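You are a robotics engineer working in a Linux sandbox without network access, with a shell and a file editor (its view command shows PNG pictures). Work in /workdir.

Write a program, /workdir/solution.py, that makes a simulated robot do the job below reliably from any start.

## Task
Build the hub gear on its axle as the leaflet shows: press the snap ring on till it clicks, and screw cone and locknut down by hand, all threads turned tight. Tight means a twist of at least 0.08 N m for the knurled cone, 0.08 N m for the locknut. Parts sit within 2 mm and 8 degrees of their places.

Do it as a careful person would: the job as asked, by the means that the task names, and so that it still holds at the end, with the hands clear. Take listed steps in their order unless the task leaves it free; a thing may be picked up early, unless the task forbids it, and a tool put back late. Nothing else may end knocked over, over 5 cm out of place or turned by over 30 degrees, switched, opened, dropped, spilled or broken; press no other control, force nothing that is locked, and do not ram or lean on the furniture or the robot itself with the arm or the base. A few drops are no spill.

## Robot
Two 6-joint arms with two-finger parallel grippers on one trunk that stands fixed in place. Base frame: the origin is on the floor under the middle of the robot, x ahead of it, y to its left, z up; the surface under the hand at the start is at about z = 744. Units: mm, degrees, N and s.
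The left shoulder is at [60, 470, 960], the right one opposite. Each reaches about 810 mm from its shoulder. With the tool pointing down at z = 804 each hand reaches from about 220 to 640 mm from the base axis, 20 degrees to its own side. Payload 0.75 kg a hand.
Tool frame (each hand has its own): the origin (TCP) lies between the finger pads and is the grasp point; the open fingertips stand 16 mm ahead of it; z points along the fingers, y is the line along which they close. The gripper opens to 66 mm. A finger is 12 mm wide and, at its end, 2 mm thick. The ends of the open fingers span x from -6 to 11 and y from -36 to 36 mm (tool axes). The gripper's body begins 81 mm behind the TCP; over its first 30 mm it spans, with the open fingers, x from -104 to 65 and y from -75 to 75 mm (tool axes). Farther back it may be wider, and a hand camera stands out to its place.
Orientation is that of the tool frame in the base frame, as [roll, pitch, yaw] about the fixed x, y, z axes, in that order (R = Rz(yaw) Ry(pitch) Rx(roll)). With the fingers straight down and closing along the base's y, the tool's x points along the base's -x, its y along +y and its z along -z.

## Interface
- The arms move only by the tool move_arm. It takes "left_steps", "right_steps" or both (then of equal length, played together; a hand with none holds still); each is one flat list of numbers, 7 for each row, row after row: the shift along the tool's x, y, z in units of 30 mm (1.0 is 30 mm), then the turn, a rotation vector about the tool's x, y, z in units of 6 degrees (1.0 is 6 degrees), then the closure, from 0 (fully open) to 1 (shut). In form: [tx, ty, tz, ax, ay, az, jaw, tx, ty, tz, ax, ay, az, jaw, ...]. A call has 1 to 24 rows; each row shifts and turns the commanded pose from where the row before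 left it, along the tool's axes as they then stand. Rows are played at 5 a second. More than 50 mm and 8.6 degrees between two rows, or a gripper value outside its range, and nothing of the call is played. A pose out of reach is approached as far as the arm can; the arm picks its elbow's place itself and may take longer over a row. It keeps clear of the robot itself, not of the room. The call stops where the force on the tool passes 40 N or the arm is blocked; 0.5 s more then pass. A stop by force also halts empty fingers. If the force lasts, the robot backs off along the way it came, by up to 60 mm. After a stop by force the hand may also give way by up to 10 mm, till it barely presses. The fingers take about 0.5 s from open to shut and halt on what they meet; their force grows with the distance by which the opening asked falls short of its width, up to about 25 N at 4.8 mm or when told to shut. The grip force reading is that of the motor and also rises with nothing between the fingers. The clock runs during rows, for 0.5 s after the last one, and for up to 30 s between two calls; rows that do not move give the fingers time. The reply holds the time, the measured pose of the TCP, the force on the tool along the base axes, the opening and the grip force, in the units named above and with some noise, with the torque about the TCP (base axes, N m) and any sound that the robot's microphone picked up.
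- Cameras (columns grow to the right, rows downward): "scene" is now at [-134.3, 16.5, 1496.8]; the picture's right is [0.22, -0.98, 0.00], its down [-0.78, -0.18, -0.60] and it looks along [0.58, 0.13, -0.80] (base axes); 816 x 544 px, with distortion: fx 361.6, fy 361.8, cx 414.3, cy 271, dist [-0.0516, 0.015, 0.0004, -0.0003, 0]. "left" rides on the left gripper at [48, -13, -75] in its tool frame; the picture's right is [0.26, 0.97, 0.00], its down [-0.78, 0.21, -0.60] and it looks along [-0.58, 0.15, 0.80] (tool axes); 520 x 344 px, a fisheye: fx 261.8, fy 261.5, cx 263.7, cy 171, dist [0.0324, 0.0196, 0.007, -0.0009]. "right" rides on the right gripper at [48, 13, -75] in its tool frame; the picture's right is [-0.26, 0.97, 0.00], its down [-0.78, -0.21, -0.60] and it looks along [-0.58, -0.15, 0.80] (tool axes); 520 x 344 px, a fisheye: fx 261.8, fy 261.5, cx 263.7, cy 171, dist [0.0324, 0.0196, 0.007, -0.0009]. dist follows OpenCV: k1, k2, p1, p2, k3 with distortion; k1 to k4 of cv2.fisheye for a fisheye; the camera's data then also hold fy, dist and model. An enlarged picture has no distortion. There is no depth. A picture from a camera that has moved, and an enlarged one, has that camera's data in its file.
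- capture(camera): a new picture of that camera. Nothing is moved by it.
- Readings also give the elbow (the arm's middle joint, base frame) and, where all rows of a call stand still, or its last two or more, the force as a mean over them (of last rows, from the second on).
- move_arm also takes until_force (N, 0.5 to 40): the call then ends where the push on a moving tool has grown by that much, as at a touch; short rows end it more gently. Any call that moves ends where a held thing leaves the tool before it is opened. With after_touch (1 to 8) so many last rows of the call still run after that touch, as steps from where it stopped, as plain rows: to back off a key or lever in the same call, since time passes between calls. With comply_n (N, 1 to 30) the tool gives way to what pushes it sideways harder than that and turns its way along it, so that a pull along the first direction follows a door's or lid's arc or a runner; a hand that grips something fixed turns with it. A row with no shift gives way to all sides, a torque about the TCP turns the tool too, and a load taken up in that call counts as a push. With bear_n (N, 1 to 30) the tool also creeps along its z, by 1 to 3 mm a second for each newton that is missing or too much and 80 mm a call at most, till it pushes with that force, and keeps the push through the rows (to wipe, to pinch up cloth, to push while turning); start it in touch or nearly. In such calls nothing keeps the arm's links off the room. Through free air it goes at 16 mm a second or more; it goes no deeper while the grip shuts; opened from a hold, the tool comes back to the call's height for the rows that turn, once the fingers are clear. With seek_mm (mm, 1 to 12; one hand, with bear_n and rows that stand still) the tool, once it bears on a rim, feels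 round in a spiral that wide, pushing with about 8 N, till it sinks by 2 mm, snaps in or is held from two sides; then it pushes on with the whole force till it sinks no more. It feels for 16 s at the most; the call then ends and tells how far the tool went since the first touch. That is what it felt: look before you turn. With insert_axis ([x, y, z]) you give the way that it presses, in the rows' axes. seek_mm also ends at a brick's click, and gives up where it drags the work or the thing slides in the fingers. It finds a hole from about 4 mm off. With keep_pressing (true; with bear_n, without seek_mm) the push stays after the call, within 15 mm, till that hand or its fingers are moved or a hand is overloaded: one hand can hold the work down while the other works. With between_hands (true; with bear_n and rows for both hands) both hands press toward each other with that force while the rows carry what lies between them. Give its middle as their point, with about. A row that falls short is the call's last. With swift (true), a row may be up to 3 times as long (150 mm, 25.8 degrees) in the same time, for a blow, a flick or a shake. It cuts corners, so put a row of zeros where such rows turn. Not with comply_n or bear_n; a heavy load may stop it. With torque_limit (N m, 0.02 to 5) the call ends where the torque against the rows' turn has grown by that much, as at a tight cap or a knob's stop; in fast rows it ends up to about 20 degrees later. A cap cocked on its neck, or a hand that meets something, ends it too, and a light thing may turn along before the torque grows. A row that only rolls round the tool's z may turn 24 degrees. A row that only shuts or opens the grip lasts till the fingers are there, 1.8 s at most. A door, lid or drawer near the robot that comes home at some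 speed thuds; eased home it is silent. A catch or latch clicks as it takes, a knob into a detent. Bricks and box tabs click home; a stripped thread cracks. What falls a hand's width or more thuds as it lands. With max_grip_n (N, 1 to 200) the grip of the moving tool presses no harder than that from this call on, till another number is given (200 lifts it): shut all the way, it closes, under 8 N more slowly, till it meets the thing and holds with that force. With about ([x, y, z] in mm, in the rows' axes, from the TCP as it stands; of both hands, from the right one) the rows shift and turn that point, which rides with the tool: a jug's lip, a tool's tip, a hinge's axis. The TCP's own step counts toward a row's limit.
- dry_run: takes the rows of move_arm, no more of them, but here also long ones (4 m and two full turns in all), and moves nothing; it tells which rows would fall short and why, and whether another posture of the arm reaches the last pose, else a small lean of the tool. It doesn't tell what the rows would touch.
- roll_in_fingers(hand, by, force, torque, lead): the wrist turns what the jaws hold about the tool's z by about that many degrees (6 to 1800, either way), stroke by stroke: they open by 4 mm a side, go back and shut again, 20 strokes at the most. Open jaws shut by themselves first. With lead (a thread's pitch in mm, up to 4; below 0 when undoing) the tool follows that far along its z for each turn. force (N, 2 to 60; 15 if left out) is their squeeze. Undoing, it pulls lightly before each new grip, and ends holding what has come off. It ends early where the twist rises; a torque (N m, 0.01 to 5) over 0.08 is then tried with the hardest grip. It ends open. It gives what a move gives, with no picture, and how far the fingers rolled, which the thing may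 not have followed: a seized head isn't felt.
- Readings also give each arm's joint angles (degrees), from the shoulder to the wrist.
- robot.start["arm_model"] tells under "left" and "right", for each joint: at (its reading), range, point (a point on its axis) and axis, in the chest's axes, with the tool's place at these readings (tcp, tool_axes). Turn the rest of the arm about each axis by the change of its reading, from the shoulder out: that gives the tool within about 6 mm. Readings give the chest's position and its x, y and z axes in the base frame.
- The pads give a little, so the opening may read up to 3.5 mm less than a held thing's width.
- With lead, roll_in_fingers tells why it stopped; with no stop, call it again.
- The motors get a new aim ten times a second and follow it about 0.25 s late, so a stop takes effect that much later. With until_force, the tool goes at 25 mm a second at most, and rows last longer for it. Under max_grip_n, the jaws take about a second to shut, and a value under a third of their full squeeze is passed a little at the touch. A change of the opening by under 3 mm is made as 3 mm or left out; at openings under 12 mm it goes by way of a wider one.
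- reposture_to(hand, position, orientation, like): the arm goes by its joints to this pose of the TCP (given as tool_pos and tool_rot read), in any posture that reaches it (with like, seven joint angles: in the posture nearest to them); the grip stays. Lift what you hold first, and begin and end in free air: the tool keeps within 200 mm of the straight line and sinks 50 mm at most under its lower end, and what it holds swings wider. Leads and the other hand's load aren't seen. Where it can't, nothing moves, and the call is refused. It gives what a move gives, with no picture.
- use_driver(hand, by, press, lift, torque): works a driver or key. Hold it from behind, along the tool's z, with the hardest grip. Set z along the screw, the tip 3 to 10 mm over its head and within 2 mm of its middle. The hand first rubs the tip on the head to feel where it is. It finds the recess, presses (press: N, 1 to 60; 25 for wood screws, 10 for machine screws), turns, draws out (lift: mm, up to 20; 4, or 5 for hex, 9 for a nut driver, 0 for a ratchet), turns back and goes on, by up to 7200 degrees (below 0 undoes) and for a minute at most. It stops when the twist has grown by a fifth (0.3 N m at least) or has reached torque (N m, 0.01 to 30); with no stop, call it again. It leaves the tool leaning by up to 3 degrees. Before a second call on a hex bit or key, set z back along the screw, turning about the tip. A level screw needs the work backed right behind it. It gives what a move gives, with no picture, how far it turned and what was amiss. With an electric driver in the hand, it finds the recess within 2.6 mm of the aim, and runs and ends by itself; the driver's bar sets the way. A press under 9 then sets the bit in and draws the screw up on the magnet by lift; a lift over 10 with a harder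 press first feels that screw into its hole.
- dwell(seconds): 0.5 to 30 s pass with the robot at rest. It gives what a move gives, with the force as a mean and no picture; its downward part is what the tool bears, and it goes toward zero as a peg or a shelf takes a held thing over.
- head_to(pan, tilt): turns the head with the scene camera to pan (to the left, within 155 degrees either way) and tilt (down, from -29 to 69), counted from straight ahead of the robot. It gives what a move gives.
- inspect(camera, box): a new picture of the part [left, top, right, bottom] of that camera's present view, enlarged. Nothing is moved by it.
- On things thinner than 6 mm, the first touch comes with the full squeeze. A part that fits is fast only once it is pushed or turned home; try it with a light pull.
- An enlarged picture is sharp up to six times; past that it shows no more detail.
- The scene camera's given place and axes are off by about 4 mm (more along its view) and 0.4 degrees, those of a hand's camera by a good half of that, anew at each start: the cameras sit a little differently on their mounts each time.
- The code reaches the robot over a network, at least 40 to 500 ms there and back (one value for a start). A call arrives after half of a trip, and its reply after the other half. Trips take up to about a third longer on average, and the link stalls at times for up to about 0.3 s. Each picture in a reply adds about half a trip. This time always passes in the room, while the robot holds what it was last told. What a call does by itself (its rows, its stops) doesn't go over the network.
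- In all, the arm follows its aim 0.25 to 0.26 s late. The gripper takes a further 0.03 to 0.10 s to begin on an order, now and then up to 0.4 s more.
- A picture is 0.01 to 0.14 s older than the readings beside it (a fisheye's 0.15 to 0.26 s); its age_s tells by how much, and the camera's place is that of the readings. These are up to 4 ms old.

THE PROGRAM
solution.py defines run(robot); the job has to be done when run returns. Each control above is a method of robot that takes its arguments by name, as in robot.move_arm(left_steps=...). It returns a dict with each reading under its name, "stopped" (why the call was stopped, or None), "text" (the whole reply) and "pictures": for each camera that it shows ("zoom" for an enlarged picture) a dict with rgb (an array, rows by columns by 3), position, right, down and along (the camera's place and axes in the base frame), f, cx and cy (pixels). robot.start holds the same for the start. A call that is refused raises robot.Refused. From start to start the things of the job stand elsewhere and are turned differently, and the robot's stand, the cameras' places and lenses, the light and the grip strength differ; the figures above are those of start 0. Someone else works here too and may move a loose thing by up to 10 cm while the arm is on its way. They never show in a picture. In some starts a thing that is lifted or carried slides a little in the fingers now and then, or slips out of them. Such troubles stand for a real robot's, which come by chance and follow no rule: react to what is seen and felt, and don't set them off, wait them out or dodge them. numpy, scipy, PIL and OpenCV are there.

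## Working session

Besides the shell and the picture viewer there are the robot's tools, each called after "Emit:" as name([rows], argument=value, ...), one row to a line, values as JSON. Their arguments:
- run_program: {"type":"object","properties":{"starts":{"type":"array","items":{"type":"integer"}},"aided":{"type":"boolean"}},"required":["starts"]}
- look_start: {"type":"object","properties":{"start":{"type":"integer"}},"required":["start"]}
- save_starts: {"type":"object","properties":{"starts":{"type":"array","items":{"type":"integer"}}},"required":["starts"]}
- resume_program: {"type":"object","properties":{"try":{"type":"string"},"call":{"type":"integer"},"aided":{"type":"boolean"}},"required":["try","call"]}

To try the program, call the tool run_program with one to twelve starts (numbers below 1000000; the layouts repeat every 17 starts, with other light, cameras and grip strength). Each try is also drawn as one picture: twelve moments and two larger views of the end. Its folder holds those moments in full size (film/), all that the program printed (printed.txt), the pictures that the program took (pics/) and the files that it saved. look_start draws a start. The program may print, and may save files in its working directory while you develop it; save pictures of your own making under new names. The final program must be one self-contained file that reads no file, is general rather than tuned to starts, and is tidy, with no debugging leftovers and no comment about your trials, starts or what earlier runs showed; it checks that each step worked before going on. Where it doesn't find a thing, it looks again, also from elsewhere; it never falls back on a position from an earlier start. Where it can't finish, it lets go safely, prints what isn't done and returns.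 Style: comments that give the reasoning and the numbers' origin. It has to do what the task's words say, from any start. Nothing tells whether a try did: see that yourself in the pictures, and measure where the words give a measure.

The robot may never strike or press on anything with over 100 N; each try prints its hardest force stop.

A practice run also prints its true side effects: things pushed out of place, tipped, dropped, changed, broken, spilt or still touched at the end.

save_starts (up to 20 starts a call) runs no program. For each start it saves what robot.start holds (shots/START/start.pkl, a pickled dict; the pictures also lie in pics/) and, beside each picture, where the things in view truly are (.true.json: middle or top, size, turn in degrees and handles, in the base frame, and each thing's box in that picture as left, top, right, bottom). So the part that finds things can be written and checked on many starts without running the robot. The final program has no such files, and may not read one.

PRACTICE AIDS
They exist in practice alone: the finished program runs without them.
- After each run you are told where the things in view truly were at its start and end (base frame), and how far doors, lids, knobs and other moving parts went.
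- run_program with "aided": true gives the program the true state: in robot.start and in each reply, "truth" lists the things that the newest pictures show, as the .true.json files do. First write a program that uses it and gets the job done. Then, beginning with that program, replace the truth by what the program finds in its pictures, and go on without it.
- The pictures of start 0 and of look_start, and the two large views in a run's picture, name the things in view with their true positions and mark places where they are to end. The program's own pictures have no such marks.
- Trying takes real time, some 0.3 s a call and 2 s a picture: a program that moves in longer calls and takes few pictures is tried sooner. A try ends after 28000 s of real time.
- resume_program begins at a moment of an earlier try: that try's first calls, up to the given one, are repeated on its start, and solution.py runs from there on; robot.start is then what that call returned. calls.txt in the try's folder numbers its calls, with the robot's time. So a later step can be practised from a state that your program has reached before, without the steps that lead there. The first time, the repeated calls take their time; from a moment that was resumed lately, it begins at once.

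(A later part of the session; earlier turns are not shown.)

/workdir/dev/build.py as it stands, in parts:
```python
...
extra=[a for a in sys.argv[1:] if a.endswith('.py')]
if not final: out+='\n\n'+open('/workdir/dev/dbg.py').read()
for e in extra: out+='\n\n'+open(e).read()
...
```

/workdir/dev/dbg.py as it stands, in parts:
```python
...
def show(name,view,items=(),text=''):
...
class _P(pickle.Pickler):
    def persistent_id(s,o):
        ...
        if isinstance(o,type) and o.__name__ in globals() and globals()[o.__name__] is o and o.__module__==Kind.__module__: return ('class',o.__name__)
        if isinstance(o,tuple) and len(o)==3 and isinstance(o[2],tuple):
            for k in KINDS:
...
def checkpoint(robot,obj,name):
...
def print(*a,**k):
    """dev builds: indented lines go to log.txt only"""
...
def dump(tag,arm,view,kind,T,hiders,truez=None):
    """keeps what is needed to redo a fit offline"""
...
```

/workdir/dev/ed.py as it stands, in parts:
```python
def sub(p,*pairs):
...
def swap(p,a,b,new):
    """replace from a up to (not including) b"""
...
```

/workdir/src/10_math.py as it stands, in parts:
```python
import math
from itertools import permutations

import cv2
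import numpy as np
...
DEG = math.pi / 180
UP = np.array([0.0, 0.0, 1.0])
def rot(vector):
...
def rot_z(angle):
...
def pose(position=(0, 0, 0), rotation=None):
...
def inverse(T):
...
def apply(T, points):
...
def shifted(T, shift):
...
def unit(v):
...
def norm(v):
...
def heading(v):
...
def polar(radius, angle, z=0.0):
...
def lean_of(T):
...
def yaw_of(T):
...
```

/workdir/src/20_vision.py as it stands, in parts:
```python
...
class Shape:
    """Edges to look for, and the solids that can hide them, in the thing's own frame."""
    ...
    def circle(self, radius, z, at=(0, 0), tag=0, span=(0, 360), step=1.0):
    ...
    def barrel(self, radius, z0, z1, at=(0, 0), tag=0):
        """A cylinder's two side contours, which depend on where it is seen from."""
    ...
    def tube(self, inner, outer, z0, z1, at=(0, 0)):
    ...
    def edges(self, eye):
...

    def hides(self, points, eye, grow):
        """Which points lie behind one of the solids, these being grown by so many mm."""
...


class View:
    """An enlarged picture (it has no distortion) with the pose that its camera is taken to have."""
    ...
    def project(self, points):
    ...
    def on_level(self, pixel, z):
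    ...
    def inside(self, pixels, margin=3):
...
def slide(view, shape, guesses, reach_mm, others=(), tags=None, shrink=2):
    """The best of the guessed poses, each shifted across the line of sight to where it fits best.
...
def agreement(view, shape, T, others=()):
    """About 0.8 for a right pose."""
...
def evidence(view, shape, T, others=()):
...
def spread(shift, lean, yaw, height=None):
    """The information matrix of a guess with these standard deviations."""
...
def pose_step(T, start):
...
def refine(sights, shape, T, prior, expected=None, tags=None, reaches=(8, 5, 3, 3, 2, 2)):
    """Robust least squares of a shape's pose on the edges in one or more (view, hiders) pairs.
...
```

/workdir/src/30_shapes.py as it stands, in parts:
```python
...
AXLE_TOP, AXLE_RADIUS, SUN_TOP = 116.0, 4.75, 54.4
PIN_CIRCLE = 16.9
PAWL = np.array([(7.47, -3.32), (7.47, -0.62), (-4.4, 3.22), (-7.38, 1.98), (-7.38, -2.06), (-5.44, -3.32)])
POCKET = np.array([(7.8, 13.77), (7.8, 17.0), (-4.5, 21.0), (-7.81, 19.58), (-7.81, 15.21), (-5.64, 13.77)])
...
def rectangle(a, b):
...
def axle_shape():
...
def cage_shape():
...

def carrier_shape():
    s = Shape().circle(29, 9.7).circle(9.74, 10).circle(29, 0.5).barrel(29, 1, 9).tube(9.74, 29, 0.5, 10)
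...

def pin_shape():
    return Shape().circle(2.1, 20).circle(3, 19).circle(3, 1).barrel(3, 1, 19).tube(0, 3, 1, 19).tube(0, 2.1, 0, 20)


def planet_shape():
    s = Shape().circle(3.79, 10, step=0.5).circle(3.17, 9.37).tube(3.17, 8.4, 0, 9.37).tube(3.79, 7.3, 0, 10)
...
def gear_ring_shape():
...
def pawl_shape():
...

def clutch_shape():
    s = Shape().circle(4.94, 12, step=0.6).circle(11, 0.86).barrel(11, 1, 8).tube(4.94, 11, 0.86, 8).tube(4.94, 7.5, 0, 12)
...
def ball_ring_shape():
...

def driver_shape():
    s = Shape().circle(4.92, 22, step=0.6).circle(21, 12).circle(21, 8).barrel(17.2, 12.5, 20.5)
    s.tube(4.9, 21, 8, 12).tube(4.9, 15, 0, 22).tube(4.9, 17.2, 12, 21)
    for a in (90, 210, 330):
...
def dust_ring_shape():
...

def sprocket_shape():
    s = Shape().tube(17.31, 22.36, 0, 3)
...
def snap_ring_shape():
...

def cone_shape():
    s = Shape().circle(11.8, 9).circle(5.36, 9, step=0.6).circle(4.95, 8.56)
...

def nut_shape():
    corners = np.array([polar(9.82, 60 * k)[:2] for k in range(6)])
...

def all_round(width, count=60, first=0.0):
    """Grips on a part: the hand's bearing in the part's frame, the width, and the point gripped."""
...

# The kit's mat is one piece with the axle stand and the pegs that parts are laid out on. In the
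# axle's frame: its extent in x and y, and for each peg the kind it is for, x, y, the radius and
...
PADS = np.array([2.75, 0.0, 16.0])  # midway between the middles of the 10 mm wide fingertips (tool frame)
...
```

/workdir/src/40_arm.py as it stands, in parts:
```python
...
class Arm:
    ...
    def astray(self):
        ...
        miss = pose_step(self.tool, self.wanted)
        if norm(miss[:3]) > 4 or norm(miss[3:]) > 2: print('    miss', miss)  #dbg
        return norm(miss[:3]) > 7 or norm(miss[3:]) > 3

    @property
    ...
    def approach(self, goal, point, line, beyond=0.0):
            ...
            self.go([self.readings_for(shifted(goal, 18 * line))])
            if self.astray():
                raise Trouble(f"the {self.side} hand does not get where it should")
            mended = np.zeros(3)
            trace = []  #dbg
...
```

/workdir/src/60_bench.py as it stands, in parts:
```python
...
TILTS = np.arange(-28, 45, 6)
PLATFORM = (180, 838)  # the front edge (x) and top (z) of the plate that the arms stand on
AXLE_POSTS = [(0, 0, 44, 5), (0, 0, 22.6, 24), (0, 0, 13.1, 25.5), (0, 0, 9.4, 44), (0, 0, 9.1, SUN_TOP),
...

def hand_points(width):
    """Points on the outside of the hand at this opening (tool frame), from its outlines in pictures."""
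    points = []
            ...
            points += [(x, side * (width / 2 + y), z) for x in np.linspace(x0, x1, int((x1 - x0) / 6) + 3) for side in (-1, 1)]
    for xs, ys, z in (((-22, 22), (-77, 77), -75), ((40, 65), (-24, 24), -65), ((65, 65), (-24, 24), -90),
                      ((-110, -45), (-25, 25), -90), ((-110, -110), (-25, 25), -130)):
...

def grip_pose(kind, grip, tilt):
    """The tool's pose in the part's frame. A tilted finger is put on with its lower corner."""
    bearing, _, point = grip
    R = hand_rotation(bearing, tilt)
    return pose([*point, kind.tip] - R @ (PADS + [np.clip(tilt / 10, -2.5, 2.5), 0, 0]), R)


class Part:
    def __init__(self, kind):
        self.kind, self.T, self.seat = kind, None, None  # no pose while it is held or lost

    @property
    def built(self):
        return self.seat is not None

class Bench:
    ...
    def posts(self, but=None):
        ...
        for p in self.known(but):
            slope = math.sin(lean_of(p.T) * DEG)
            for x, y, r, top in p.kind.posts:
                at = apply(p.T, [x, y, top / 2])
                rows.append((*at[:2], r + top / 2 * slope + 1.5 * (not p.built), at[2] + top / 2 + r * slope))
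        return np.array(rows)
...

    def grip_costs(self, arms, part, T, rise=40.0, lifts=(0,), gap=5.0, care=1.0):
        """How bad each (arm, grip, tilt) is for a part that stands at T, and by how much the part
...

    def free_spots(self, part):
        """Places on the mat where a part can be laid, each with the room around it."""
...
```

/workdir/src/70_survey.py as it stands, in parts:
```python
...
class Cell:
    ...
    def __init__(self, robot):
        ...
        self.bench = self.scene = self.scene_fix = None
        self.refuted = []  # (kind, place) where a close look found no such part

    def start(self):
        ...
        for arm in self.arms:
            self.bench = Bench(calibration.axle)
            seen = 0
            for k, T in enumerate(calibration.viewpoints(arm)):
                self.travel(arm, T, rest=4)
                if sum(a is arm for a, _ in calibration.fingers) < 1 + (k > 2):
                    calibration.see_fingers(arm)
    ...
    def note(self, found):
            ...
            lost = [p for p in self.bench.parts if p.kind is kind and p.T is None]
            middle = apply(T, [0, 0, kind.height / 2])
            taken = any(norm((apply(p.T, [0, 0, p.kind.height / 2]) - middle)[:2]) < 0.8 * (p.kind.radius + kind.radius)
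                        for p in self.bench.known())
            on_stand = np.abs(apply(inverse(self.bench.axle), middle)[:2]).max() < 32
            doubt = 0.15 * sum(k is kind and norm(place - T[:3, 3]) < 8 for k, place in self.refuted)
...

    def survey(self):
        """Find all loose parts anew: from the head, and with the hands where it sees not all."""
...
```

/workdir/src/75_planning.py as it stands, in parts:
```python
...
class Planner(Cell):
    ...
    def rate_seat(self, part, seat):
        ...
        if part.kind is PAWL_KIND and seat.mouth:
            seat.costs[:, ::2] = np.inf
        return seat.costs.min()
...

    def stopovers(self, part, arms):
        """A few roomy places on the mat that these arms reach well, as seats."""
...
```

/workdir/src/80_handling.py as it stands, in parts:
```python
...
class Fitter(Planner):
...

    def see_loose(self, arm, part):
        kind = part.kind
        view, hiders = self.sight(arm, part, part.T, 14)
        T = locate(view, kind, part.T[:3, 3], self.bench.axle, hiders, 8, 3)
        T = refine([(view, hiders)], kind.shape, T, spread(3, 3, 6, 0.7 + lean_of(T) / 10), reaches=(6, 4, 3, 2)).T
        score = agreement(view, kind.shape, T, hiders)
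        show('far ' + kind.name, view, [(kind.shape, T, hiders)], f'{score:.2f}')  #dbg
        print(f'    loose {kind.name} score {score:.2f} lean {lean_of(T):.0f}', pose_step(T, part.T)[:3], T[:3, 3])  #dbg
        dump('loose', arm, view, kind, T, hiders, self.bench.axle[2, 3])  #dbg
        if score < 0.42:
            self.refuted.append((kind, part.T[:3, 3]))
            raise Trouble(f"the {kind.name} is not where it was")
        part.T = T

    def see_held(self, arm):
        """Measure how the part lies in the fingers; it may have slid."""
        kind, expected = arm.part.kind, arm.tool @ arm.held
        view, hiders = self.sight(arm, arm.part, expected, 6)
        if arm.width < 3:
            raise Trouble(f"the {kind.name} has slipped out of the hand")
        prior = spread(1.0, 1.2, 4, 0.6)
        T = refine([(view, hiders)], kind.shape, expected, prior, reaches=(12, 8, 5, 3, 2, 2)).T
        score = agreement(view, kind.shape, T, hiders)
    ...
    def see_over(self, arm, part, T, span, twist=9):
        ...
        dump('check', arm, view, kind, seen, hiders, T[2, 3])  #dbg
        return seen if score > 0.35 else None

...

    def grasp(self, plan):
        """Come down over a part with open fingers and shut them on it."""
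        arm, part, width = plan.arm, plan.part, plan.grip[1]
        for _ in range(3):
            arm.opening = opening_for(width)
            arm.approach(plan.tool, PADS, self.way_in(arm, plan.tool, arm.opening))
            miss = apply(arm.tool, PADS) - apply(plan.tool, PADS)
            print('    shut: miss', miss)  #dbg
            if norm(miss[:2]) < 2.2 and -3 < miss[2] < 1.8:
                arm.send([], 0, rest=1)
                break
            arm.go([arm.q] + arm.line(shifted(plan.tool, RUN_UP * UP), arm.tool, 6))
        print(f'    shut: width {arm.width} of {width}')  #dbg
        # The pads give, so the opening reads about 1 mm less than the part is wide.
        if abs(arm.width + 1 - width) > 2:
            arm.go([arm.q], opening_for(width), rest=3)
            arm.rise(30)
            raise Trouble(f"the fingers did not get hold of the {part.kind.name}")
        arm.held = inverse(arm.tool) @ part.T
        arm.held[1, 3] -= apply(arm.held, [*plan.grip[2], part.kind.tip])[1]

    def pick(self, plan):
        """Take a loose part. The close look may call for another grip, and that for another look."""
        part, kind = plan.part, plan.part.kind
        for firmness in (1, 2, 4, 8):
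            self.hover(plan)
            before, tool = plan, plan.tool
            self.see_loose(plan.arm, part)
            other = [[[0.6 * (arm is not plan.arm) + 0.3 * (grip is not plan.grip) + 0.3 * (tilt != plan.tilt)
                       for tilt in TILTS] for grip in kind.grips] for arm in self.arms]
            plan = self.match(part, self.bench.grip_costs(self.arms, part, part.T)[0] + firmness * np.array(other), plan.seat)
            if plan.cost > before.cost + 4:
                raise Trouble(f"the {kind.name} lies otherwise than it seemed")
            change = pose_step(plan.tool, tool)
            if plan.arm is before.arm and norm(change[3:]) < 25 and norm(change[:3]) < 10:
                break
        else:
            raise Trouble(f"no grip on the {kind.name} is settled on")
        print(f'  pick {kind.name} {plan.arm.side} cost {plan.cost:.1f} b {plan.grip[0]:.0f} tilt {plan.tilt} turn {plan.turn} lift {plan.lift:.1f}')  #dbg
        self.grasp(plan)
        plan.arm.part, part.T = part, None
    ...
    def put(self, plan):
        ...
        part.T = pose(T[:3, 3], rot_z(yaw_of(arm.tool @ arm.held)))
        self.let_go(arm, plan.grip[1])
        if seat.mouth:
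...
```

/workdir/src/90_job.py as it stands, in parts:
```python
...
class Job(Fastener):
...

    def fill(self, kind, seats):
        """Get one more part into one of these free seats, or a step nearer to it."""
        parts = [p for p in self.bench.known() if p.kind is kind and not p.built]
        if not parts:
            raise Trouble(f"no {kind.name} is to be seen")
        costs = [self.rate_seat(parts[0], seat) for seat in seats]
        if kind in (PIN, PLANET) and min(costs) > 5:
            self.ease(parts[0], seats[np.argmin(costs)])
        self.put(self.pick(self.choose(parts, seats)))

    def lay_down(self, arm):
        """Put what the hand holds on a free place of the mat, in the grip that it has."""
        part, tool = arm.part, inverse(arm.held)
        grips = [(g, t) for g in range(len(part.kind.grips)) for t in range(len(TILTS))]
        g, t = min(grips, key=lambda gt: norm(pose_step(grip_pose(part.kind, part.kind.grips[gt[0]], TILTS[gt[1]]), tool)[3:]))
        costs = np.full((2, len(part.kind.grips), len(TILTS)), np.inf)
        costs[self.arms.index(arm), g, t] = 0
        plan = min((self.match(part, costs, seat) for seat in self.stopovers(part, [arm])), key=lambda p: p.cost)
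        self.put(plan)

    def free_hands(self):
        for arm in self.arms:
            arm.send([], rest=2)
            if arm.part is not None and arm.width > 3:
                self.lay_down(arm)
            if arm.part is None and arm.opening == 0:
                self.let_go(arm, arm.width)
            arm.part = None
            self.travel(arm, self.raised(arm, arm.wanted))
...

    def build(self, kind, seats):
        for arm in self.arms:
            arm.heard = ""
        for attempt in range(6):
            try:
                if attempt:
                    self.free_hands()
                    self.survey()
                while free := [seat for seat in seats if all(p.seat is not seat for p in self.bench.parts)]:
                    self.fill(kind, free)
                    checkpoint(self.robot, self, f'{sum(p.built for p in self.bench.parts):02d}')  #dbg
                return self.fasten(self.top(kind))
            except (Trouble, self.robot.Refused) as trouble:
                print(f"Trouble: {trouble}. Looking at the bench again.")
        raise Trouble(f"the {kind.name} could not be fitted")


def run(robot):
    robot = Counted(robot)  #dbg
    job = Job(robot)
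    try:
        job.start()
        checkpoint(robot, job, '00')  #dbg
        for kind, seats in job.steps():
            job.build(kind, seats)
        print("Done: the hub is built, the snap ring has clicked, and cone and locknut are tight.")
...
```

```bash
cd /workdir
cat > /tmp/e3.py <<'E'
exec(open('/workdir/dev/ed.py').read())
import re
def within(name,*pairs):
    p='/workdir/src/30_shapes.py'; s=open(p).read(); i=s.index('def '+name+'('); j=s.index('\n\n\n',i); b=s[i:j]
    for a,c in pairs:
        n=re.subn(r'(?<![\d.])'+re.escape(a)+r'(?![\d.])',c,b); assert n[1],(name,a); b=n[0]
    open(p,'w').write(s[:i]+b+s[j:])
within('carrier_shape',('29','28.89'),('9.74','9.7'))
within('planet_shape',('3.79','3.82'),('3.17','3.2'),('7.38','7.45'),('8.46','8.54'),('9.0','9.08'))
within('sprocket_shape',('17.31','17.55'),('22.36','22.67'),('28.8','29.2'),('1.8','1.83'),('24.44','24.78'),('2.5','2.54'),('15.24','15.45'),('2.73','2.77'),('17','17.2'))
within('driver_shape',('17.2','17.25'),('16.3','16.35'),('15.05','15.09'),('15.95','16'),('16.92','16.97'))
within('clutch_shape',('4.94','4.96'),('11','11.04'),('7.5','7.53'),('10.53','10.57'))
within('cone_shape',('11.8','11.86'),('5.36','5.39'),('4.95','4.97'),('12.1','12.16'),('12.15','12.21'))
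within('nut_shape',('9.82','9.87'),('5.73','5.76'),('4.95','4.97'),('8.5','8.54'),('8.82','8.86'))
sub('30_shapes.py',
('PIN_CIRCLE = 16.9','PIN_CIRCLE = 16.8'),
('[(7.47, -3.32), (7.47, -0.62), (-4.4, 3.22), (-7.38, 1.98), (-7.38, -2.06), (-5.44, -3.32)]','[(7.51, -3.34), (7.51, -0.62), (-4.43, 3.24), (-7.42, 1.99), (-7.42, -2.07), (-5.47, -3.34)]'),
('''    return Shape().circle(2.1, 20).circle(3, 19).circle(3, 1).barrel(3, 1, 19).tube(0, 3, 1, 19).tube(0, 2.1, 0, 20)''',
'''    s = Shape().circle(2.11, 20).circle(3.02, 19).circle(3.02, 0.9).circle(2.11, 0).barrel(3.02, 1, 19)
    return s.tube(0, 3.02, 0.9, 19).tube(0, 2.11, 0, 20)'''),
('.circle(21, 12).circle(21, 8)','.circle(21.06, 12).circle(21.06, 8)'),
('s.tube(4.9, 21, 8, 12)','s.tube(4.9, 21.06, 8, 12)'))
swap('30_shapes.py','def all_round(',"# The kit's mat is one piece",'''class Grip:
    """The hand's bearing in the part's frame, the width between the fingers, the point between
    them, and by how much the line along which they close slopes."""

    def __init__(self, bearing, width, point=(0, 0), slope=0):
        self.bearing, self.width, self.point, self.slope = bearing, width, point, slope


def all_round(width, count=60, first=0.0):
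    return [Grip(first + k * 360 / count, width) for k in range(count)]


class Kind:
    """A kind of part.
    period: its look repeats every so many degrees about its axis (0: it is round).
    turn: it may be built in turned by any multiple of this.
    face: the ring (inner radius, outer radius, height) that shows its tone from above.
    tip: how high over its underside the fingers end when they hold it.
    posts: upright cylinders (x, y, radius, top) that hold it, for keeping clear of it.
    falls: the attitudes in which it can lie when it has toppled."""

    def __init__(self, name, count, shape, radius, height, period, turn, tone, face, tip, grips, posts=None, falls=(),
                 corners=None):
        self.name, self.count, self.shape, self.radius, self.height = name, count, shape, radius, height
        self.period, self.turn, self.tone, self.face, self.tip, self.grips = period, turn, tone, face, tip, grips
        self.posts, self.falls = np.array(posts or [(0, 0, radius, height)], float), falls
        if corners is None:
            bore = min(tube[0] for tube in shape.tubes)
            corners = [polar(r, a)[:2] for r in (radius, bore) for a in range(0, 360, 15)]
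        self.rims = np.array([(x, y, z) for x, y in corners for z in (0, height)])

    def middle(self, T):
        return apply(T, [0, 0, self.height / 2])

    def lowest(self, T):
        return apply(T, self.rims)[:, 2].min()


ON_SIDE, ON_HEAD = rot([90, 0, 0]), rot([180, 0, 0])
AXLE = axle_shape()
CAGE = Kind("ball cage", 2, cage_shape(), 15.4, 6, 36, 36, "brass", (10, 15, 5), 2.2, all_round(30.7))
CARRIER = Kind("planet carrier", 1, carrier_shape(), 29, 10, 120, 120, "black", (11, 28, 10), 3.5, all_round(58))
PIN = Kind("planet pin", 3, pin_shape(), 3, 20, 0, 6, "steel", (0, 2.6, 20), 13.5, all_round(6), falls=[ON_SIDE])
PLANET = Kind("planet gear", 3, planet_shape(), 9.1, 10, 360 / 21, 6, "steel", (4, 8, 10), 4, all_round(17),
              falls=[ON_SIDE])
GEAR_RING = Kind("gear ring", 1, gear_ring_shape(), 29, 22, 180, 180, "blue", (12, 28, 19), 9, all_round(58),
                 [(0, 0, 29, 17), (0, 0, 24, 22)])
# Only the first two grips, square on its ends, take a pawl into its pocket. The others serve to
# move it: on its sides, or askew where the axle is in the way. Its back slants by 18 degrees.
PAWL_GRIPS = ([Grip(bearing, 14.85, (0, -1.3)) for bearing in (90, 270)]
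              + [Grip(bearing, 6.5, (-3, -0.1)) for bearing in (0, 180)]
              + [Grip(bearing, 16, (0, -1.3), slope) for bearing in (90, 270) for slope in (-22, 22)])
PAWL_KIND = Kind("pawl", 2, pawl_shape(), 8.2, 13, 360, 360, "black", (0, 4, 8), 8.5, PAWL_GRIPS,
                 [(-4.3, -0.1, 3.7, 13), (0, -0.8, 3.2, 13), (5, -1.7, 3, 13)],
                 [ON_SIDE, ON_SIDE.T @ rot_z(18), ON_HEAD], PAWL)
CLUTCH = Kind("bronze clutch", 1, clutch_shape(), 11, 12, 90, 90, "bronze", (5.5, 10.5, 10), 5.5, all_round(22),
              falls=[ON_SIDE, ON_HEAD])
BALL_RING = Kind("ball ring", 1, ball_ring_shape(), 29, 18, 0, 6, "steel", (11, 28, 16), 8, all_round(58),
                 [(0, 0, 29, 16), (0, 0, 21, 18)])
DRIVER = Kind("sprocket driver", 1, driver_shape(), 21, 22, 120, 120, "steel", (6, 17, 21), 15, all_round(34.4),
              [(0, 0, 21, 12), (0, 0, 17.2, 22)])
DUST_RING = Kind("dust ring", 1, dust_ring_shape(), 27, 3, 0, 6, "black", (18, 26.5, 3), 0, all_round(54))
# With 13 teeth, each finger meets a tooth only where the grip lies a quarter of a pitch off one.
SPROCKET = Kind("three-lug sprocket", 1, sprocket_shape(), 29, 3, 360, 120, "steel", (17.5, 24, 3), 0,
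                all_round(57, 26, 90 + 90 / 13))
SNAP_RING = Kind("snap ring", 1, snap_ring_shape(), 20.3, 2.5, 0, 360, "brass", (17.8, 20.2, 2), -0.5, all_round(40.6))
CONE = Kind("knurled cone", 1, cone_shape(), 12.2, 9, 0, 6, "blue", (5.5, 11.8, 9), 4.2, all_round(24.3), falls=[ON_SIDE])
NUT = Kind("locknut", 1, nut_shape(), 9.8, 8, 60, 60, "steel", (5.7, 8.8, 8), 3.5, all_round(17, 6, 30), falls=[ON_SIDE])
KINDS = (CAGE, CARRIER, PIN, PLANET, GEAR_RING, PAWL_KIND, CLUTCH, BALL_RING, DRIVER, DUST_RING, SPROCKET,
         SNAP_RING, CONE, NUT)

''')
sub('10_math.py',('import math\nfrom itertools import permutations\n','import math\nfrom functools import cache\nfrom itertools import permutations\n'))
sub('40_arm.py',
('''        if norm(miss[:3]) > 4 or norm(miss[3:]) > 2: print('    miss', miss)  #dbg
        return norm(miss[:3]) > 7 or norm(miss[3:]) > 3
''','''        if norm(miss[:3]) > 12 or norm(miss[3:]) > 3: print('    miss', miss)  #dbg
        return norm(miss[:3]) > 14 or norm(miss[3:]) > 4
'''),
('''            if self.astray():
                raise Trouble(f"the {self.side} hand does not get where it should")
''',''))
# bench
swap('60_bench.py','TILTS =','PLATFORM =','''TILTS = np.arange(-178, 180, 6)  # of the hand in the part's frame; the large ones are for toppled parts
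MOST_LEAN = 51  # beyond this the hand's camera or its motor would meet the mat
''')
sub('60_bench.py',
('((40, 65), (-24, 24), -65), ((65, 65), (-24, 24), -90)','((37, 70), (-24, 24), -65), ((70, 70), (-24, 24), -90)'),
('def hand_points(width):','@cache\ndef hand_points(width):'))
swap('60_bench.py','def grip_pose(','class Part:','''def grip_pose(kind, grip, tilt):
    """The tool's pose in the part's frame. A tilted finger is put on with its lower corner, the
    more so on a thin part."""
    R = hand_rotation(grip.bearing, tilt, 0, grip.slope)
    corner = np.clip(tilt / 10, -2.5, 2.5) * (1.4 if kind.height < 4 else abs(tilt) < 30)
    return pose([*grip.point, kind.tip] - R @ (PADS + [corner, 0, 0]), R)


@cache
def grip_poses(kind):
    return np.array([[grip_pose(kind, grip, tilt) for tilt in TILTS] for grip in kind.grips])


''')
sub('60_bench.py',
('''            slope = math.sin(lean_of(p.T) * DEG)
''','''            slope, rise = math.sin(lean_of(p.T) * DEG), abs(p.T[2, 2])
'''),
('at[2] + top / 2 + r * slope))','at[2] + top / 2 * rise + r * slope))'))
swap('60_bench.py','    def grip_costs(','    def free_spots(','''    def over_axle(self, tools):
        """For tool poses, whether the axle would reach into the wrist or the gripper's motor."""
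        axle = apply(self.axle, [[0, 0, z] for z in range(60, int(AXLE_TOP) + 9, 8)])
        x, y, z = np.moveaxis((axle - tools[..., None, :3, 3]) @ tools[..., :3, :3], -1, 0)
        return ((z < -90) & (np.abs(y) < 40) & (x < 60) & (x > np.where(z < -140, -55, -118))).any(-1)

    def grip_costs(self, arms, part, T, rise=40.0, lifts=(0, 2), gap=5.0, care=1.0):
        """How bad each (arm, grip, tilt) is for a part that stands at T, and by how much the hand
        has to stay higher for it. The hand has to be able to rise straight up from there."""
        kind = part.kind
        tools = T @ grip_poses(kind)
        lean = np.arccos(np.clip(-tools[..., 2, 2], -1, 1)) / DEG
        risen = tools + pose([0, 0, rise]) - np.eye(4)
        rooms = np.array([np.minimum(arm.room(tools), arm.room(risen)) for arm in arms])
        cost, lift = np.full(tools.shape[:2], np.inf), np.zeros(tools.shape[:2])
        widths = np.array([grip.width for grip in kind.grips])[:, None]
        # The fingers close about level, or they would wring the part.
        slopes = np.abs(np.arcsin(tools[..., 2, 1]) / DEG) - np.array([abs(grip.slope) for grip in kind.grips])[:, None]
        for width in np.unique(widths):
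            use = (rooms.max(0) > 0) & (widths == width) & (lean < MOST_LEAN) & (slopes < 25) & ~self.over_axle(tools)
            if not use.any():
                continue
            hand = np.vstack([hand_points(width), hand_points(opening_for(width, gap))[:140]])
            cloud = hand @ np.swapaxes(tools[use][:, :3, :3], 1, 2) + tools[use][:, None, :3, 3]
            for height in lifts:
                clear = self.clearance(cloud + height * UP, part)
                new = np.where(clear > 1, 5 / np.clip(clear, 1, 10) + 0.25 * height, np.inf)
                lift[use] = np.where(new < cost[use], height, lift[use])
                cost[use] = np.minimum(new, cost[use])
        # The axle should not stand between the camera and the part.
        sight, to_axle = (tools @ pose([48, 0, -75]))[..., :2, 3] - T[:2, 3], self.axle[:2, 3] - T[:2, 3]
        along = np.clip((sight @ to_axle) / (sight ** 2).sum(-1), 0, 0.6)[..., None]
        hidden = (np.linalg.norm(along * sight - to_axle, axis=-1) < 11) & (norm(to_axle) > 11)
        # A stretched arm lands less precisely: to 0.3 mm at an elbow angle of 70, to 1 mm at 35.
        stretch = np.array([np.nan_to_num(75 - joints(arm.side, tools)[..., 2]).clip(0) / 30 for arm in arms])
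        cost = cost + 8 / (np.clip(rooms, 0, 30) + 3) + (lean / 31) ** 2 + 8 * np.abs(tools[..., 2, 1])
        return np.where(rooms > 0, cost + care * (stretch ** 2 + hidden) / 2, np.inf), lift

''')
# finding
s=open('/workdir/src/55_finding.py').read().rstrip('\n')+'''


def settled(kind, R, point, floor):
    """The pose of a part in an attitude, with its middle over a point, resting on a level."""
    T = pose(rotation=R)
    return shifted(T, np.append((point - kind.middle(T))[:2], floor - kind.lowest(T)))


def locate_fallen(view, kind, point, floor, hiders, doubt):
    """The best pose of a part that has come down near a point: level, leaning any way, or toppled."""
    leans = [np.eye(3)] + [rot(lean * polar(1, a)) for lean in (13, 26, 39) for a in range(0, 360, 45)]
    groups = [yawed(kind, [settled(kind, R, point, floor)], 2.5) for R in leans]
    groups += [[settled(kind, rot_z(a) @ R, point, floor) for a in range(0, 360, 10)] for R in kind.falls]
    shrink, found = max(2, round(view.scale(point) / 2.5)), []
    for guesses in groups:
        T = slide(view, kind.shape, guesses, doubt, hiders, shrink=shrink)
        T[:3, 3] = view.on_level(view.project(T[:3, 3]), guesses[0][2, 3])
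        T = refine([(view, hiders)], kind.shape, T, spread(3, 5, 8, 3), reaches=(10, 8, 6, 4, 3, 2)).T
        if kind.lowest(T) > TABLE - 4:
            found.append(T)
    return max(found or groups[0], key=lambda T: evidence(view, kind.shape, T, hiders))


def changes(view, before):
    """Which pixels differ between two pictures from the same place."""
    now, then = (np.log(cv2.GaussianBlur(v.rgb, (0, 0), 1.2) + 10) for v in (view, before))
    return np.abs(now - then - np.median(now - then, (0, 1))).max(2) > 0.2


def footprint(view, points):
    """The pixels that the hull of these points covers."""
    mask = np.zeros(view.size[::-1], np.uint8)
    return cv2.fillConvexPoly(mask, cv2.convexHull(view.project(points).round().astype(np.int32)), 1) > 0


def strays(view, before, bench):
    """The places at which something has appeared that is neither mat nor a known thing, largest first."""
    tones = tone_maps(view, bench.axle)
    mask = changes(view, before) & (tones is not None and tones["mat"] < 0.5)
    for part in bench.known():
        mask &= ~footprint(view, apply(part.T, part.kind.rims * [1.15, 1.15, 1.1]))
    scale = view.scale(bench.axle[:3, 3])
    mask = cv2.morphologyEx(mask.astype(np.uint8), cv2.MORPH_CLOSE, np.ones((int(3 * scale) + 1,) * 2))
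    boxes = sorted(cv2.connectedComponentsWithStats(mask)[2][1:], key=lambda box: -box[4])
    return [view.on_level([x + w / 2, y + h / 2], bench.axle[2, 3] + 4) for x, y, w, h, area in boxes if area > 25 * scale ** 2]


'''
open('/workdir/src/55_finding.py','w').write(s)
# survey
sub('70_survey.py',
('''        self.refuted = []  # (kind, place) where a close look found no such part
''','''        self.first_views = []  # the head's pictures of the untouched bench, to tell later what has changed
        self.refuted = []  # (kind, place) where a close look found no such part
'''),
('''        self.bench = Bench(calibration.axle)
        self.survey()
''','''        self.bench = Bench(calibration.axle)
        self.stands = [(a.side, q, T) for a, q, T in calibration.stands], [(a.side, T) for a, T in calibration.fingers]  #dbg
        self.align_head()
        self.survey()
'''),
('''            middle = apply(T, [0, 0, kind.height / 2])
            taken = any(norm((apply(p.T, [0, 0, p.kind.height / 2]) - middle)[:2]) < 0.8 * (p.kind.radius + kind.radius)
                        for p in self.bench.known())
''','''            middle = kind.middle(T)
            taken = any(norm((p.kind.middle(p.T) - middle)[:2]) < 0.8 * (p.kind.radius + kind.radius)
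                        for p in self.bench.known())
'''))
swap('70_survey.py','    def survey(self):',None,'''    def align_head(self):
        """Correct the head camera's given pose, so that it sees the axle where the hands do."""
        axle = self.bench.axle
        view = self.scene_view(apply(axle, [[x, y, z] for x, y in rectangle(50, 50) for z in (0, 110)]))
        T = slide(view, AXLE, [axle], 25, shrink=1)
        T = refine([(view, ())], AXLE, T, spread(8, 0.3, 0.6, 5), axle, reaches=(3, 2, 2)).T
        self.scene_fix = axle @ inverse(T)

    def standing(self):
        return [(AXLE, self.bench.axle, 0.5)] + [(p.kind.shape, p.T, 0.5) for p in self.bench.known()]

    def visit(self, point, distance, shunned=None):
        """Bring a hand's camera to where it has a clear view of a point, if need be from another
        side than a place that it has tried. Returns that arm."""
        best = (np.inf, None, None)
        for arm, tilt, roll, more in product(self.arms, range(-20, 45, 10), range(-135, 136, 45), (0, 40, 80)):
            R = hand_rotation(heading(point - SHOULDERS[arm.side]), tilt, roll)
            T = viewpoint(arm, R, point, distance + more)
            eye = (T @ arm.mount())[:3, 3]
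            cost = 1 - unit(eye - point)[2] + more / 100 + abs(roll) / 1000 + 1 / max(arm.room(T), 0.1)
            cost += 0 if shunned is None else 2 * unit(eye - point) @ unit(shunned - point)
            if arm.room(T) > 2 and cost < best[0] and self.bench.clearance(apply(T, hand_points(OPENING))) > 15:
                cost += 2 * any(shape.hides(apply(inverse(place), [point + 8 * unit(eye - point)]),
                                            apply(inverse(place), eye), 3)[0] for shape, place, _ in self.standing())
                best = (cost, arm, T) if cost < best[0] and not self.bench.over_axle(T) else best
        if best[1] is None:
            raise Trouble("a place cannot be looked at")
        self.take(best[1])
        self.travel(best[1], best[2], OPENING)
        return best[1]

    def examine(self, point, floors, doubt, shunned=None):
        """Look closely for the missing parts, in any attitude, around a point."""
        size = max(math.hypot(kind.radius, kind.height / 2) for kind in self.missing())
        arm = self.visit(point, 130 + doubt, shunned)
        view = arm.look(point, size + doubt)
        hiders = self.bench.hiders(view, point, size + doubt) + [arm.fingers(1)]
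        found = [(kind, locate_fallen(view, kind, point, floor, hiders, doubt)) for kind in self.missing() for floor in floors]
        found = [(kind, T) for kind, T in found if agreement(view, kind.shape, T, hiders) > 0.55 and not self.bench.inside(kind, T)]
        print('   examine', point, [(k.name, round(agreement(view, k.shape, T, hiders), 2), round(evidence(view, k.shape, T, hiders)), round(lean_of(T))) for k, T in found])  #dbg
        show('examine', view, [(k.shape, T, hiders) for k, T in found])  #dbg
        dump('examine', arm, view, self.missing()[0], pose(point), hiders, floors)  #dbg
        if found:
            kind, T = max(found, key=lambda f: evidence(view, f[0].shape, f[1], hiders))
            next(p for p in self.bench.parts if p.kind is kind and p.T is None).T = T
        return view.camera[:3, 3]

    def sweep(self):
        """Go over the mat with the hands' cameras, for what the head does not see."""
        bench = self.bench
        for x, y in product((-150, -20, 100), (0, 130, -130)):
            if self.missing():
                point = apply(bench.axle, [x, y, 0])
                arm = self.visit(point, 250)
                view = arm.look([point + polar(105, a) for a in range(0, 360, 45)], 1)
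                self.note(spot(view, bench.axle, self.missing(), self.standing() + [arm.fingers(2)]))
                show('search', view, [(p.kind.shape, p.T) for p in bench.known()])  #dbg

    def survey(self):
        """Find the parts that are missing or have moved: first from the head, then with the hands."""
        bench, floor = self.bench, self.bench.axle[2, 3]
        for arm in self.arms:
            self.park(arm)
        boxes = [(x - 20, y, 122, 142) for x, y in rectangle(85, 105)] + [(-20, 0, 300, 450)]
        views = [self.scene_view(apply(bench.axle, [[x + a, y + b, 5] for a, b in rectangle(*half)])) for x, y, *half in boxes]
        pairs, self.first_views = list(zip(views, self.first_views)), self.first_views or views
        for view, before in pairs[:4]:
            changed = changes(view, before)
            for part in bench.known():
                patch = changed[footprint(view, apply(part.T, part.kind.rims))]
                if not part.built and patch.size > 40 and patch.mean() > 0.25:
                    part.T = None
        lost = [p for p in bench.parts if p.T is None]
        print('   lost', [p.kind.name for p in lost])  #dbg
        self.note([found for view in views[:4] for found in spot(view, bench.axle, self.missing(), self.standing())])
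        # What has moved may have fallen, so the head's guess only tells where to look.
        places = [p.kind.middle(p.T) for p in lost if p.T is not None and pairs]
        for part in lost * bool(pairs):
            part.T = None
        places += [place for view, before in pairs for place in strays(view, before, bench)[:4]]
        for view, before in pairs: show('change', View(dict(rgb=view.rgb * (0.5 + 0.5 * changes(view, before)[..., None]), f=1, cx=0, cy=0), np.eye(4)))  #dbg
        for k, place in enumerate(places):
            near = [other for other in places[:k]] + [p.kind.middle(p.T) for p in lost if p.T is not None]
            if self.missing() and all(norm((place - other)[:2]) > 9 for other in near):
                self.examine(place, [floor], 14)
        eye = None
        for _ in range(3 * bool(pairs)):
            if self.missing():
                top = max([floor + 30] + [p.T[2, 3] + p.kind.height for p in bench.known() if p.built])
                eye = self.examine(apply(bench.axle, [0, 0, top - floor]), [top - 12, top], 30, eye)
        self.sweep()
        print('   missing', [k.name for k in self.missing()])  #dbg


''')
sub('10_math.py',('import permutations','import permutations, product'))
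sub('60_bench.py',('''    def over_axle(''','''    def inside(self, kind, T):
        """Whether a part at T would lie in the room that a known thing takes up."""
        points = apply(T, kind.shape.edges(1e4 * UP)[0])
        return any(shape.holds(apply(inverse(place), points)).mean() > 0.2 or
                   shape is kind.shape and norm((place - T)[:3, 3]) < 4 for shape, place in
                   [(AXLE, self.axle)] + [(p.kind.shape, p.T) for p in self.known()])

    def over_axle('''))
sub('20_vision.py',('''    def hides(self, points, eye, grow):''','''    def holds(self, points):
        """Which points lie more than a mm deep in one of the solids."""
        held = np.zeros(len(points), bool)
        for inner, outer, z0, z1, at in self.tubes:
            r, z = np.linalg.norm(points[:, :2] - at, axis=1), points[:, 2]
            held |= (r > inner + (inner > 0)) & (r < outer - 1) & (z > z0 + 1) & (z < z1 - 1)
        for planes in self.blocks:
            held |= (points @ planes[:, :3].T + planes[:, 3]).max(1) < -1
        return held

    def hides(self, points, eye, grow):'''))
# planning
sub('75_planning.py',('seat.costs[:, ::2] = np.inf','seat.costs[:, 2:] = np.inf'))
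swap('75_planning.py','    def stopovers(',None,'''    def stopovers(self, part, arms, toppled=False):
        """A few roomy places on the mat that these arms reach well, as seats. A toppled part may
        also be laid on its side there, to face a way from which it can be stood up."""
        def badness(spot):
            return 40 / min(spot[1], 30) + sum(max(norm((spot[0] - SHOULDERS[a.side])[:2]) - 470, 0) / 40 for a in arms)

        kind, chosen = part.kind, []
        for point, _ in sorted(self.bench.free_spots(part), key=badness):
            if len(chosen) < 3 + 2 * toppled and all(norm(point - other) > 30 + 20 * toppled for other in chosen):
                chosen.append(point)
        attitudes = [rot_z(yaw) for yaw in range(0, kind.turn, 30 if kind is PAWL_KIND else 360 if kind is SNAP_RING else 60)]
        attitudes += [rot_z(yaw) @ R for R in kind.falls if toppled and R is not ON_HEAD for yaw in range(0, 360, 45)]
        seats = [Seat(None, inverse(self.bench.axle) @ settled(kind, R, point, point[2]), drop=2.0)
                 for point in chosen for R in attitudes]
        return [seat for seat in seats if self.rate_seat(part, seat) < np.inf]

    def relay(self, part, costs, seat):
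        """The first move of the easiest way to a seat over up to three stopovers, with the cost of all of it."""
        ends = [self.arms[c.min((1, 2)).argmin()] for c in (costs, seat.costs)]
        stops, onward = self.stopovers(part, ends, lean_of(part.T) > 45), copy(seat)
        for _ in range(3):
            rests = [self.match(part, stop.costs, onward).cost for stop in stops]
            onward.costs = np.min([seat.costs] + [stop.costs + rest for stop, rest in zip(stops, rests)], 0)
        firsts = [self.match(part, costs, stop) for stop in stops]
        return min([(np.inf, None)] + [(first.cost + rest, first) for first, rest in zip(firsts, rests)], key=lambda f: f[0])

    def make_room(self, part):
        """The move that takes away a neighbour which keeps the hands from a part, or None."""
        others = [p for p in self.bench.known(part) if not p.built]
        for other in sorted(others, key=lambda p: norm((p.T - part.T)[:3, 3]) - p.kind.radius)[:4]:
            place, other.T = other.T, None
            helps = self.bench.grip_costs(self.arms, part, part.T)[0].min() < np.inf
            other.T = place
            costs = self.bench.grip_costs(self.arms, other, place)[0]
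            if helps and costs.min() < np.inf:
                stops = self.stopovers(other, [self.arms[costs.min((1, 2)).argmin()]])
                plans = [self.match(other, costs, stop) for stop in stops]
                if plans:
                    return min(plans, key=lambda plan: plan.cost)
        return None

    def choose(self, parts, seats):
        """The next move: the easiest one of the best pairing of parts and seats. Where no one grip
        suits both ends, the move goes to a stopover on the mat."""
        picks = {part: self.bench.grip_costs(self.arms, part, part.T)[0] for part in parts}
        plans = {(part, seat): self.match(part, picks[part], seat) for part in parts for seat in seats}

        def cost(pair):
            # A part that lies on the hub is in the way of the others, so it goes first.
            urgent = pair[0].T[2, 3] > TABLE + 25
            return min(plans[pair].cost, picks[pair[0]].min() + pair[1].costs.min() + RELAY, 100) - 50 * urgent

        pairings = [list(zip(order, others)) for order in permutations(parts) for others in permutations(seats)]
        part, seat = min(min(pairings, key=lambda pairs: sum(map(cost, pairs))), key=cost)
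        best = plans[part, seat]
        print('  choose', part.kind.name, f'direct {best.cost:.1f} pick {picks[part].min():.1f} seat {seat.costs.min():.1f} lean {lean_of(part.T):.0f}')  #dbg
        if picks[part].min() == np.inf:
            best = self.make_room(part) or best
        elif picks[part].min() + seat.costs.min() + RELAY < best.cost:
            total, first = self.relay(part, picks[part], seat)
            best = first if total < best.cost else best
        if best.cost == np.inf:
            raise Trouble(f"no hand can take the {part.kind.name} to its place")
        return best


''')
sub('10_math.py',('import math\n','import math\nfrom copy import copy\n'))
# handling
swap('80_handling.py','    def see_loose(','    def see_held(','''    def see_loose(self, arm, part):
        kind, floor = part.kind, self.bench.axle[2, 3]
        view, hiders = self.sight(arm, part, part.T, 14)
        T, score = part.T, 0.0
        if lean_of(T) < 30 and T[2, 3] < floor + 16:
            T = locate(view, kind, part.T[:3, 3], self.bench.axle, hiders, 8, 3)
            T = refine([(view, hiders)], kind.shape, T, spread(3, 3, 6, 0.7 + lean_of(T) / 10), reaches=(6, 4, 3, 2)).T
            score = agreement(view, kind.shape, T, hiders)
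        if score < 0.62:
            other = locate_fallen(view, kind, kind.middle(part.T), kind.lowest(part.T), hiders, 10)
            merit = agreement(view, kind.shape, other, hiders)
            T, score = (other, merit) if merit > max(score + 0.05, 0.52) else (T, score)
        show('far ' + kind.name, view, [(kind.shape, T, hiders)], f'{score:.2f}')  #dbg
        print(f'    loose {kind.name} score {score:.2f} lean {lean_of(T):.0f}', pose_step(T, part.T)[:3], T[:3, 3])  #dbg
        dump('loose', arm, view, kind, T, hiders, self.bench.axle[2, 3])  #dbg
        if score < 0.42:
            self.refuted.append((kind, part.T[:3, 3]))
            part.T = None
            raise Trouble(f"the {kind.name} is not where it was")
        part.T = T

''')
sub('80_handling.py',('''        middle = apply(T, [0, 0, kind.height / 2])
        view = arm.look(middle''','''        middle = kind.middle(T)
        view = arm.look(middle'''),('return seen if score > 0.35 else None','return seen if score > 0.45 else None'))
swap('80_handling.py','    def grasp(',None,'''    def grasp(self, plan):
        """Come down over a part with open fingers and shut them on it. For a part that lies flat on
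        the mat, they go on till they touch that."""
        arm, part, width = plan.arm, plan.part, plan.grip.width
        grounded = apply(plan.tool, hand_points(width))[:, 2].min() < self.bench.axle[2, 3] + 0.5
        allowed = 2.5 if grounded else min(1.8, (part.kind.height - part.kind.tip) / 3)
        for leniency in (1, 1, 1.3, 1.6):
            arm.opening = opening_for(width)
            arm.approach(plan.tool, PADS, self.way_in(arm, plan.tool, arm.opening), 1.5 * grounded)
            miss = apply(arm.tool, PADS) - apply(plan.tool, PADS)
            print('    shut: miss', miss, 'grounded' * bool(grounded))  #dbg
            if norm(miss[:2]) < 2 * leniency and -3 * leniency < miss[2] < allowed * leniency:
                arm.send([], 0, rest=1)
                break
            arm.go([arm.q] + arm.line(shifted(plan.tool, RUN_UP * UP), arm.tool, 6))
        print(f'    shut: width {arm.width} of {width}')  #dbg
        # The pads give, so the opening reads about 1 mm less than the part is wide.
        if abs(arm.width + 1 - width) > 2:
            arm.go([arm.q], opening_for(width), rest=3)
            arm.rise(30)
            raise Trouble(f"the fingers did not get hold of the {part.kind.name}")
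        arm.held = inverse(arm.tool) @ part.T
        arm.held[1, 3] -= apply(arm.held, [*plan.grip.point, part.kind.tip])[1]

    def pick(self, plan):
        """Take a loose part. The close look may call for another grip, and that for another look.
        Returns the plan as it was carried out, or None if the part lies so otherwise that it fails."""
        part, kind = plan.part, plan.part.kind
        for firmness in (1, 2, 4, 8):
            self.hover(plan)
            before, tool = plan, plan.tool
            self.see_loose(plan.arm, part)
            # A round part's yaw is arbitrary, so the grips are compared by where they put the hand.
            turn = 3 - ((part.T @ grip_poses(kind))[..., :3, :3] * tool[:3, :3]).sum((-1, -2))
            other = np.array([0.6 * (arm is not plan.arm) + np.minimum(25 * turn, 0.6) for arm in self.arms])
            plan = self.match(part, self.bench.grip_costs(self.arms, part, part.T)[0] + firmness * other, plan.seat)
            if plan.cost > before.cost + 4 + firmness:
                return None
            change = pose_step(plan.tool, tool)
            if plan.arm is before.arm and norm(change[3:]) < 25 and norm(change[:3]) < 10:
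                break
        else:
            return None
        print(f'  pick {kind.name} {plan.arm.side} cost {plan.cost:.1f} b {plan.grip.bearing:.0f} tilt {plan.tilt} turn {plan.turn} lift {plan.lift:.1f} slope {plan.grip.slope}')  #dbg
        self.grasp(plan)
        plan.arm.part, part.T = part, None
        plan.arm.rise(25, rest=2)
        self.see_held(plan.arm)
        return plan

    def aim(self, plan, host=None):
        """The tool pose that has the held part in its seat."""
        arm, seat = plan.arm, plan.seat
        T = self.seat_pose(seat) if host is None else host @ seat.local
        twist = yaw_of(plan.hold @ arm.held) if plan.part.kind.turn < 10 else 0
        return T @ pose(rotation=rot_z(plan.turn + twist)) @ inverse(arm.held)

    def sink(self, arm, goal, point, lag, beyond):
        """Go straight down to a pose, aiming so far beyond it. The soft arm pushes with about 1.3 N for
        each mm that it falls behind, so it gives up at a lag. Returns by how much it misses the pose."""
        miss = apply(arm.tool, point) - apply(goal, point)
        height = miss[2]
        trace = []  #dbg
        while True:
            trace.append((height, miss[2] - height))  #dbg
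            step = min(lag - max(miss[2] - height, 0), max(miss[2] + 0.3, height + beyond), 4.5)
            if step < 1:
                print('    sink', *[f'{h:.0f}:{l:.1f}' for h, l in trace], miss[:2])  #dbg
                return miss
            arm.shift(-step * UP)
            height, miss = height - step, apply(arm.tool, point) - apply(goal, point)

    def insert(self, plan):
        """Bring the held part into its seat; where it lands on the rim, look again and try again.
        Returns the pose of the seat."""
        arm, seat, name = plan.arm, plan.seat, plan.part.kind.name
        lift = plan.lift * bool(seat.mouth)  # on the mat, the fingers may as well touch
        # Parts that go beside the axle first come down a little farther from it.
        away = (self.seat_pose(seat) - self.bench.axle)[:3, 3] * [1, 1, 0]
        away = 4 * unit(away) * (10 < norm(away) < 25)
        self.travel(arm, shifted(self.aim(plan), (seat.mouth + RUN_UP) * UP + away))
        # If two tries at the place as it is seen miss, the next ones go round it.
        for attempt, aside in enumerate([0 * UP] * 2 + [polar(r, 144 * k + 40 * r) for r in (0.8, 1.5) for k in range(5)]):
            self.see_held(arm)
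            if seat.mouth and lean_of(plan.hold @ arm.held) > 14:
                raise Trouble(f"the {name} has tipped in the fingers")
            host = self.see_host(arm, seat)
            goal, point, leeway = self.aim(plan, host), arm.held[:3, 3], attempt / 8
            entry = shifted(goal, max(seat.mouth, lift + 1) * UP)
            arm.approach(shifted(entry, aside), point, self.way_in(arm, entry, arm.width), 1.0)
            miss = self.sink(arm, shifted(goal, lift * UP), point, 4.5 + attempt // 4 * 1.5, 0 if lift else 2.5)
            print(f'    attempt {attempt}: above {miss[2]:.1f} lift {lift:.1f} mouth {seat.mouth:.0f}')  #dbg
            if not seat.mouth and miss[2] < 3 + plan.lift + attempt:
                return host @ seat.local
            # A part that is let go before it has entered has to hang right over its place.
            guided = miss[2] + lift < seat.mouth - 2.2
            if seat.mouth and miss[2] < 1.6 + leeway and (guided or norm(miss[:2]) < 0.8 + leeway):
                # If it has met a rim, it may have been pushed up through the fingers instead.
                self.see_held(arm)
                if (arm.tool @ arm.held)[2, 3] < apply(arm.tool, point)[2] + 1.5:
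                    return host @ seat.local
            arm.go([arm.q] + arm.line(shifted(goal, (seat.mouth + RUN_UP) * UP), arm.tool, 6), rest=2)
        raise Trouble(f"the {name} does not go into its place")

    def let_go(self, arm, width):
        """Take the push off, open a little and rise."""
        arm.go([arm.q], rest=0)
        arm.send([], opening_for(width, 3), rest=1)
        arm.part = None
        arm.rise(30, rest=2)

    def sits(self, T, place):
        """The tolerance is 2 mm and 8 degrees; sideways, the play of the part's host adds to it."""
        return norm((T - place)[:2, 3]) < 2.6 and abs((T - place)[2, 3]) < 1.9 and lean_of(T) < 6

    def put(self, plan):
        """Set the held part down and see whether it sits. One that does not stays a loose part."""
        arm, part, seat = plan.arm, plan.part, plan.seat
        place = self.insert(plan)
        T = arm.tool @ arm.held
        part.T = pose(place[:3, 3], rot_z(yaw_of(T))) if seat.mouth else settled(part.kind, T[:3, :3], part.kind.middle(T), self.bench.axle[2, 3])
        self.let_go(arm, plan.grip.width)
        if not seat.mouth:
            return
        for again in range(2):
            arm = self.visit(part.kind.middle(part.T), 140, arm.camera[:3, 3]) if again else arm
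            seen = self.see_over(arm, part, shifted(part.T, -2 * UP), min(seat.mouth, 8) + 2)
            if seen is not None and self.sits(seen, place):
                part.T, part.seat = pose(place[:3, 3], rot_z(yaw_of(seen))), seat
                return
        print('NOT SEATED', part.kind.name)  #dbg
        part.T = seen
        if seen is None:
            raise Trouble(f"the {part.kind.name} is not seen in its place")


''')
sub('85_fastening.py',('self.let_go(arm, plan.grip[1])','self.let_go(arm, plan.grip.width)'))
swap('90_job.py','    def fill(','    def free_hands(','''    def fill(self, kind, seats):
        """Get one more part into one of these free seats, or a step nearer to it."""
        parts = [p for p in self.bench.known() if p.kind is kind and not p.built]
        if not parts:
            raise Trouble(f"no {kind.name} is to be seen")
        for part, seat in product(parts, seats):
            if self.sits(part.T, self.seat_pose(seat)):
                part.seat = seat
                return
        costs = [self.rate_seat(parts[0], seat) for seat in seats]
        if kind in (PIN, PLANET) and min(costs) > 5:
            self.ease(parts[0], seats[np.argmin(costs)])
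        plan = self.pick(self.choose(parts, seats))
        if plan is not None:
            self.put(plan)

    def lay_down(self, arm):
        """Put what the hand holds on a free place of the mat, in the grip that it has."""
        part = arm.part
        likeness = (grip_poses(part.kind)[..., :3, :3] * arm.held[:3, :3].T).sum((-1, -2))
        costs = np.array([np.where((other is arm) & (likeness == likeness.max()), 0, np.inf) for other in self.arms])
        plans = [self.match(part, costs, seat) for seat in self.stopovers(part, [arm], bool(part.kind.falls))]
        plans = sorted((plan for plan in plans if plan.cost < np.inf), key=lambda plan: plan.cost)
        if not plans:
            raise Trouble(f"there is no place to lay the {part.kind.name} down")
        self.put(plans[0])

''')
swap('90_job.py','    def build(','def run(','''    def build(self, kind, seats):
        """One step of the leaflet. After any trouble, the hands are freed and the bench is looked over."""
        troubles, upset = 0, False
        for arm in self.arms:
            arm.heard = ""
        for _ in range(12 + 6 * len(seats)):
            try:
                if upset:
                    self.free_hands()
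                    self.survey()
                upset, free = False, [seat for seat in seats if all(p.seat is not seat for p in self.bench.parts)]
                if not free:
                    return self.fasten(self.top(kind))
                self.fill(kind, free)
                checkpoint(self.robot, self, f'{sum(p.built for p in self.bench.parts):02d}_{self.robot.n}')  #dbg
            except (Trouble, self.robot.Refused) as trouble:
                print(f"Trouble: {trouble}.")
                checkpoint(self.robot, self, f't_{self.robot.n}')  #dbg
                troubles, upset = troubles + 1, True
                if troubles > 4 + 2 * len(seats):
                    break
        raise Trouble(f"the {kind.name} could not be fitted")


''')
s=open('/workdir/dev/dbg.py').read()
s=s.replace("if isinstance(o,tuple) and len(o)==3 and isinstance(o[2],tuple):","if isinstance(o,Grip):")
open('/workdir/dev/dbg.py','w').write(s)
E
python3 /tmp/e3.py && python3 dev/build.py; python3 --version; grep -n "grip\[" src/*.py
```

```text
2322 lines
Python 3.13.15
```

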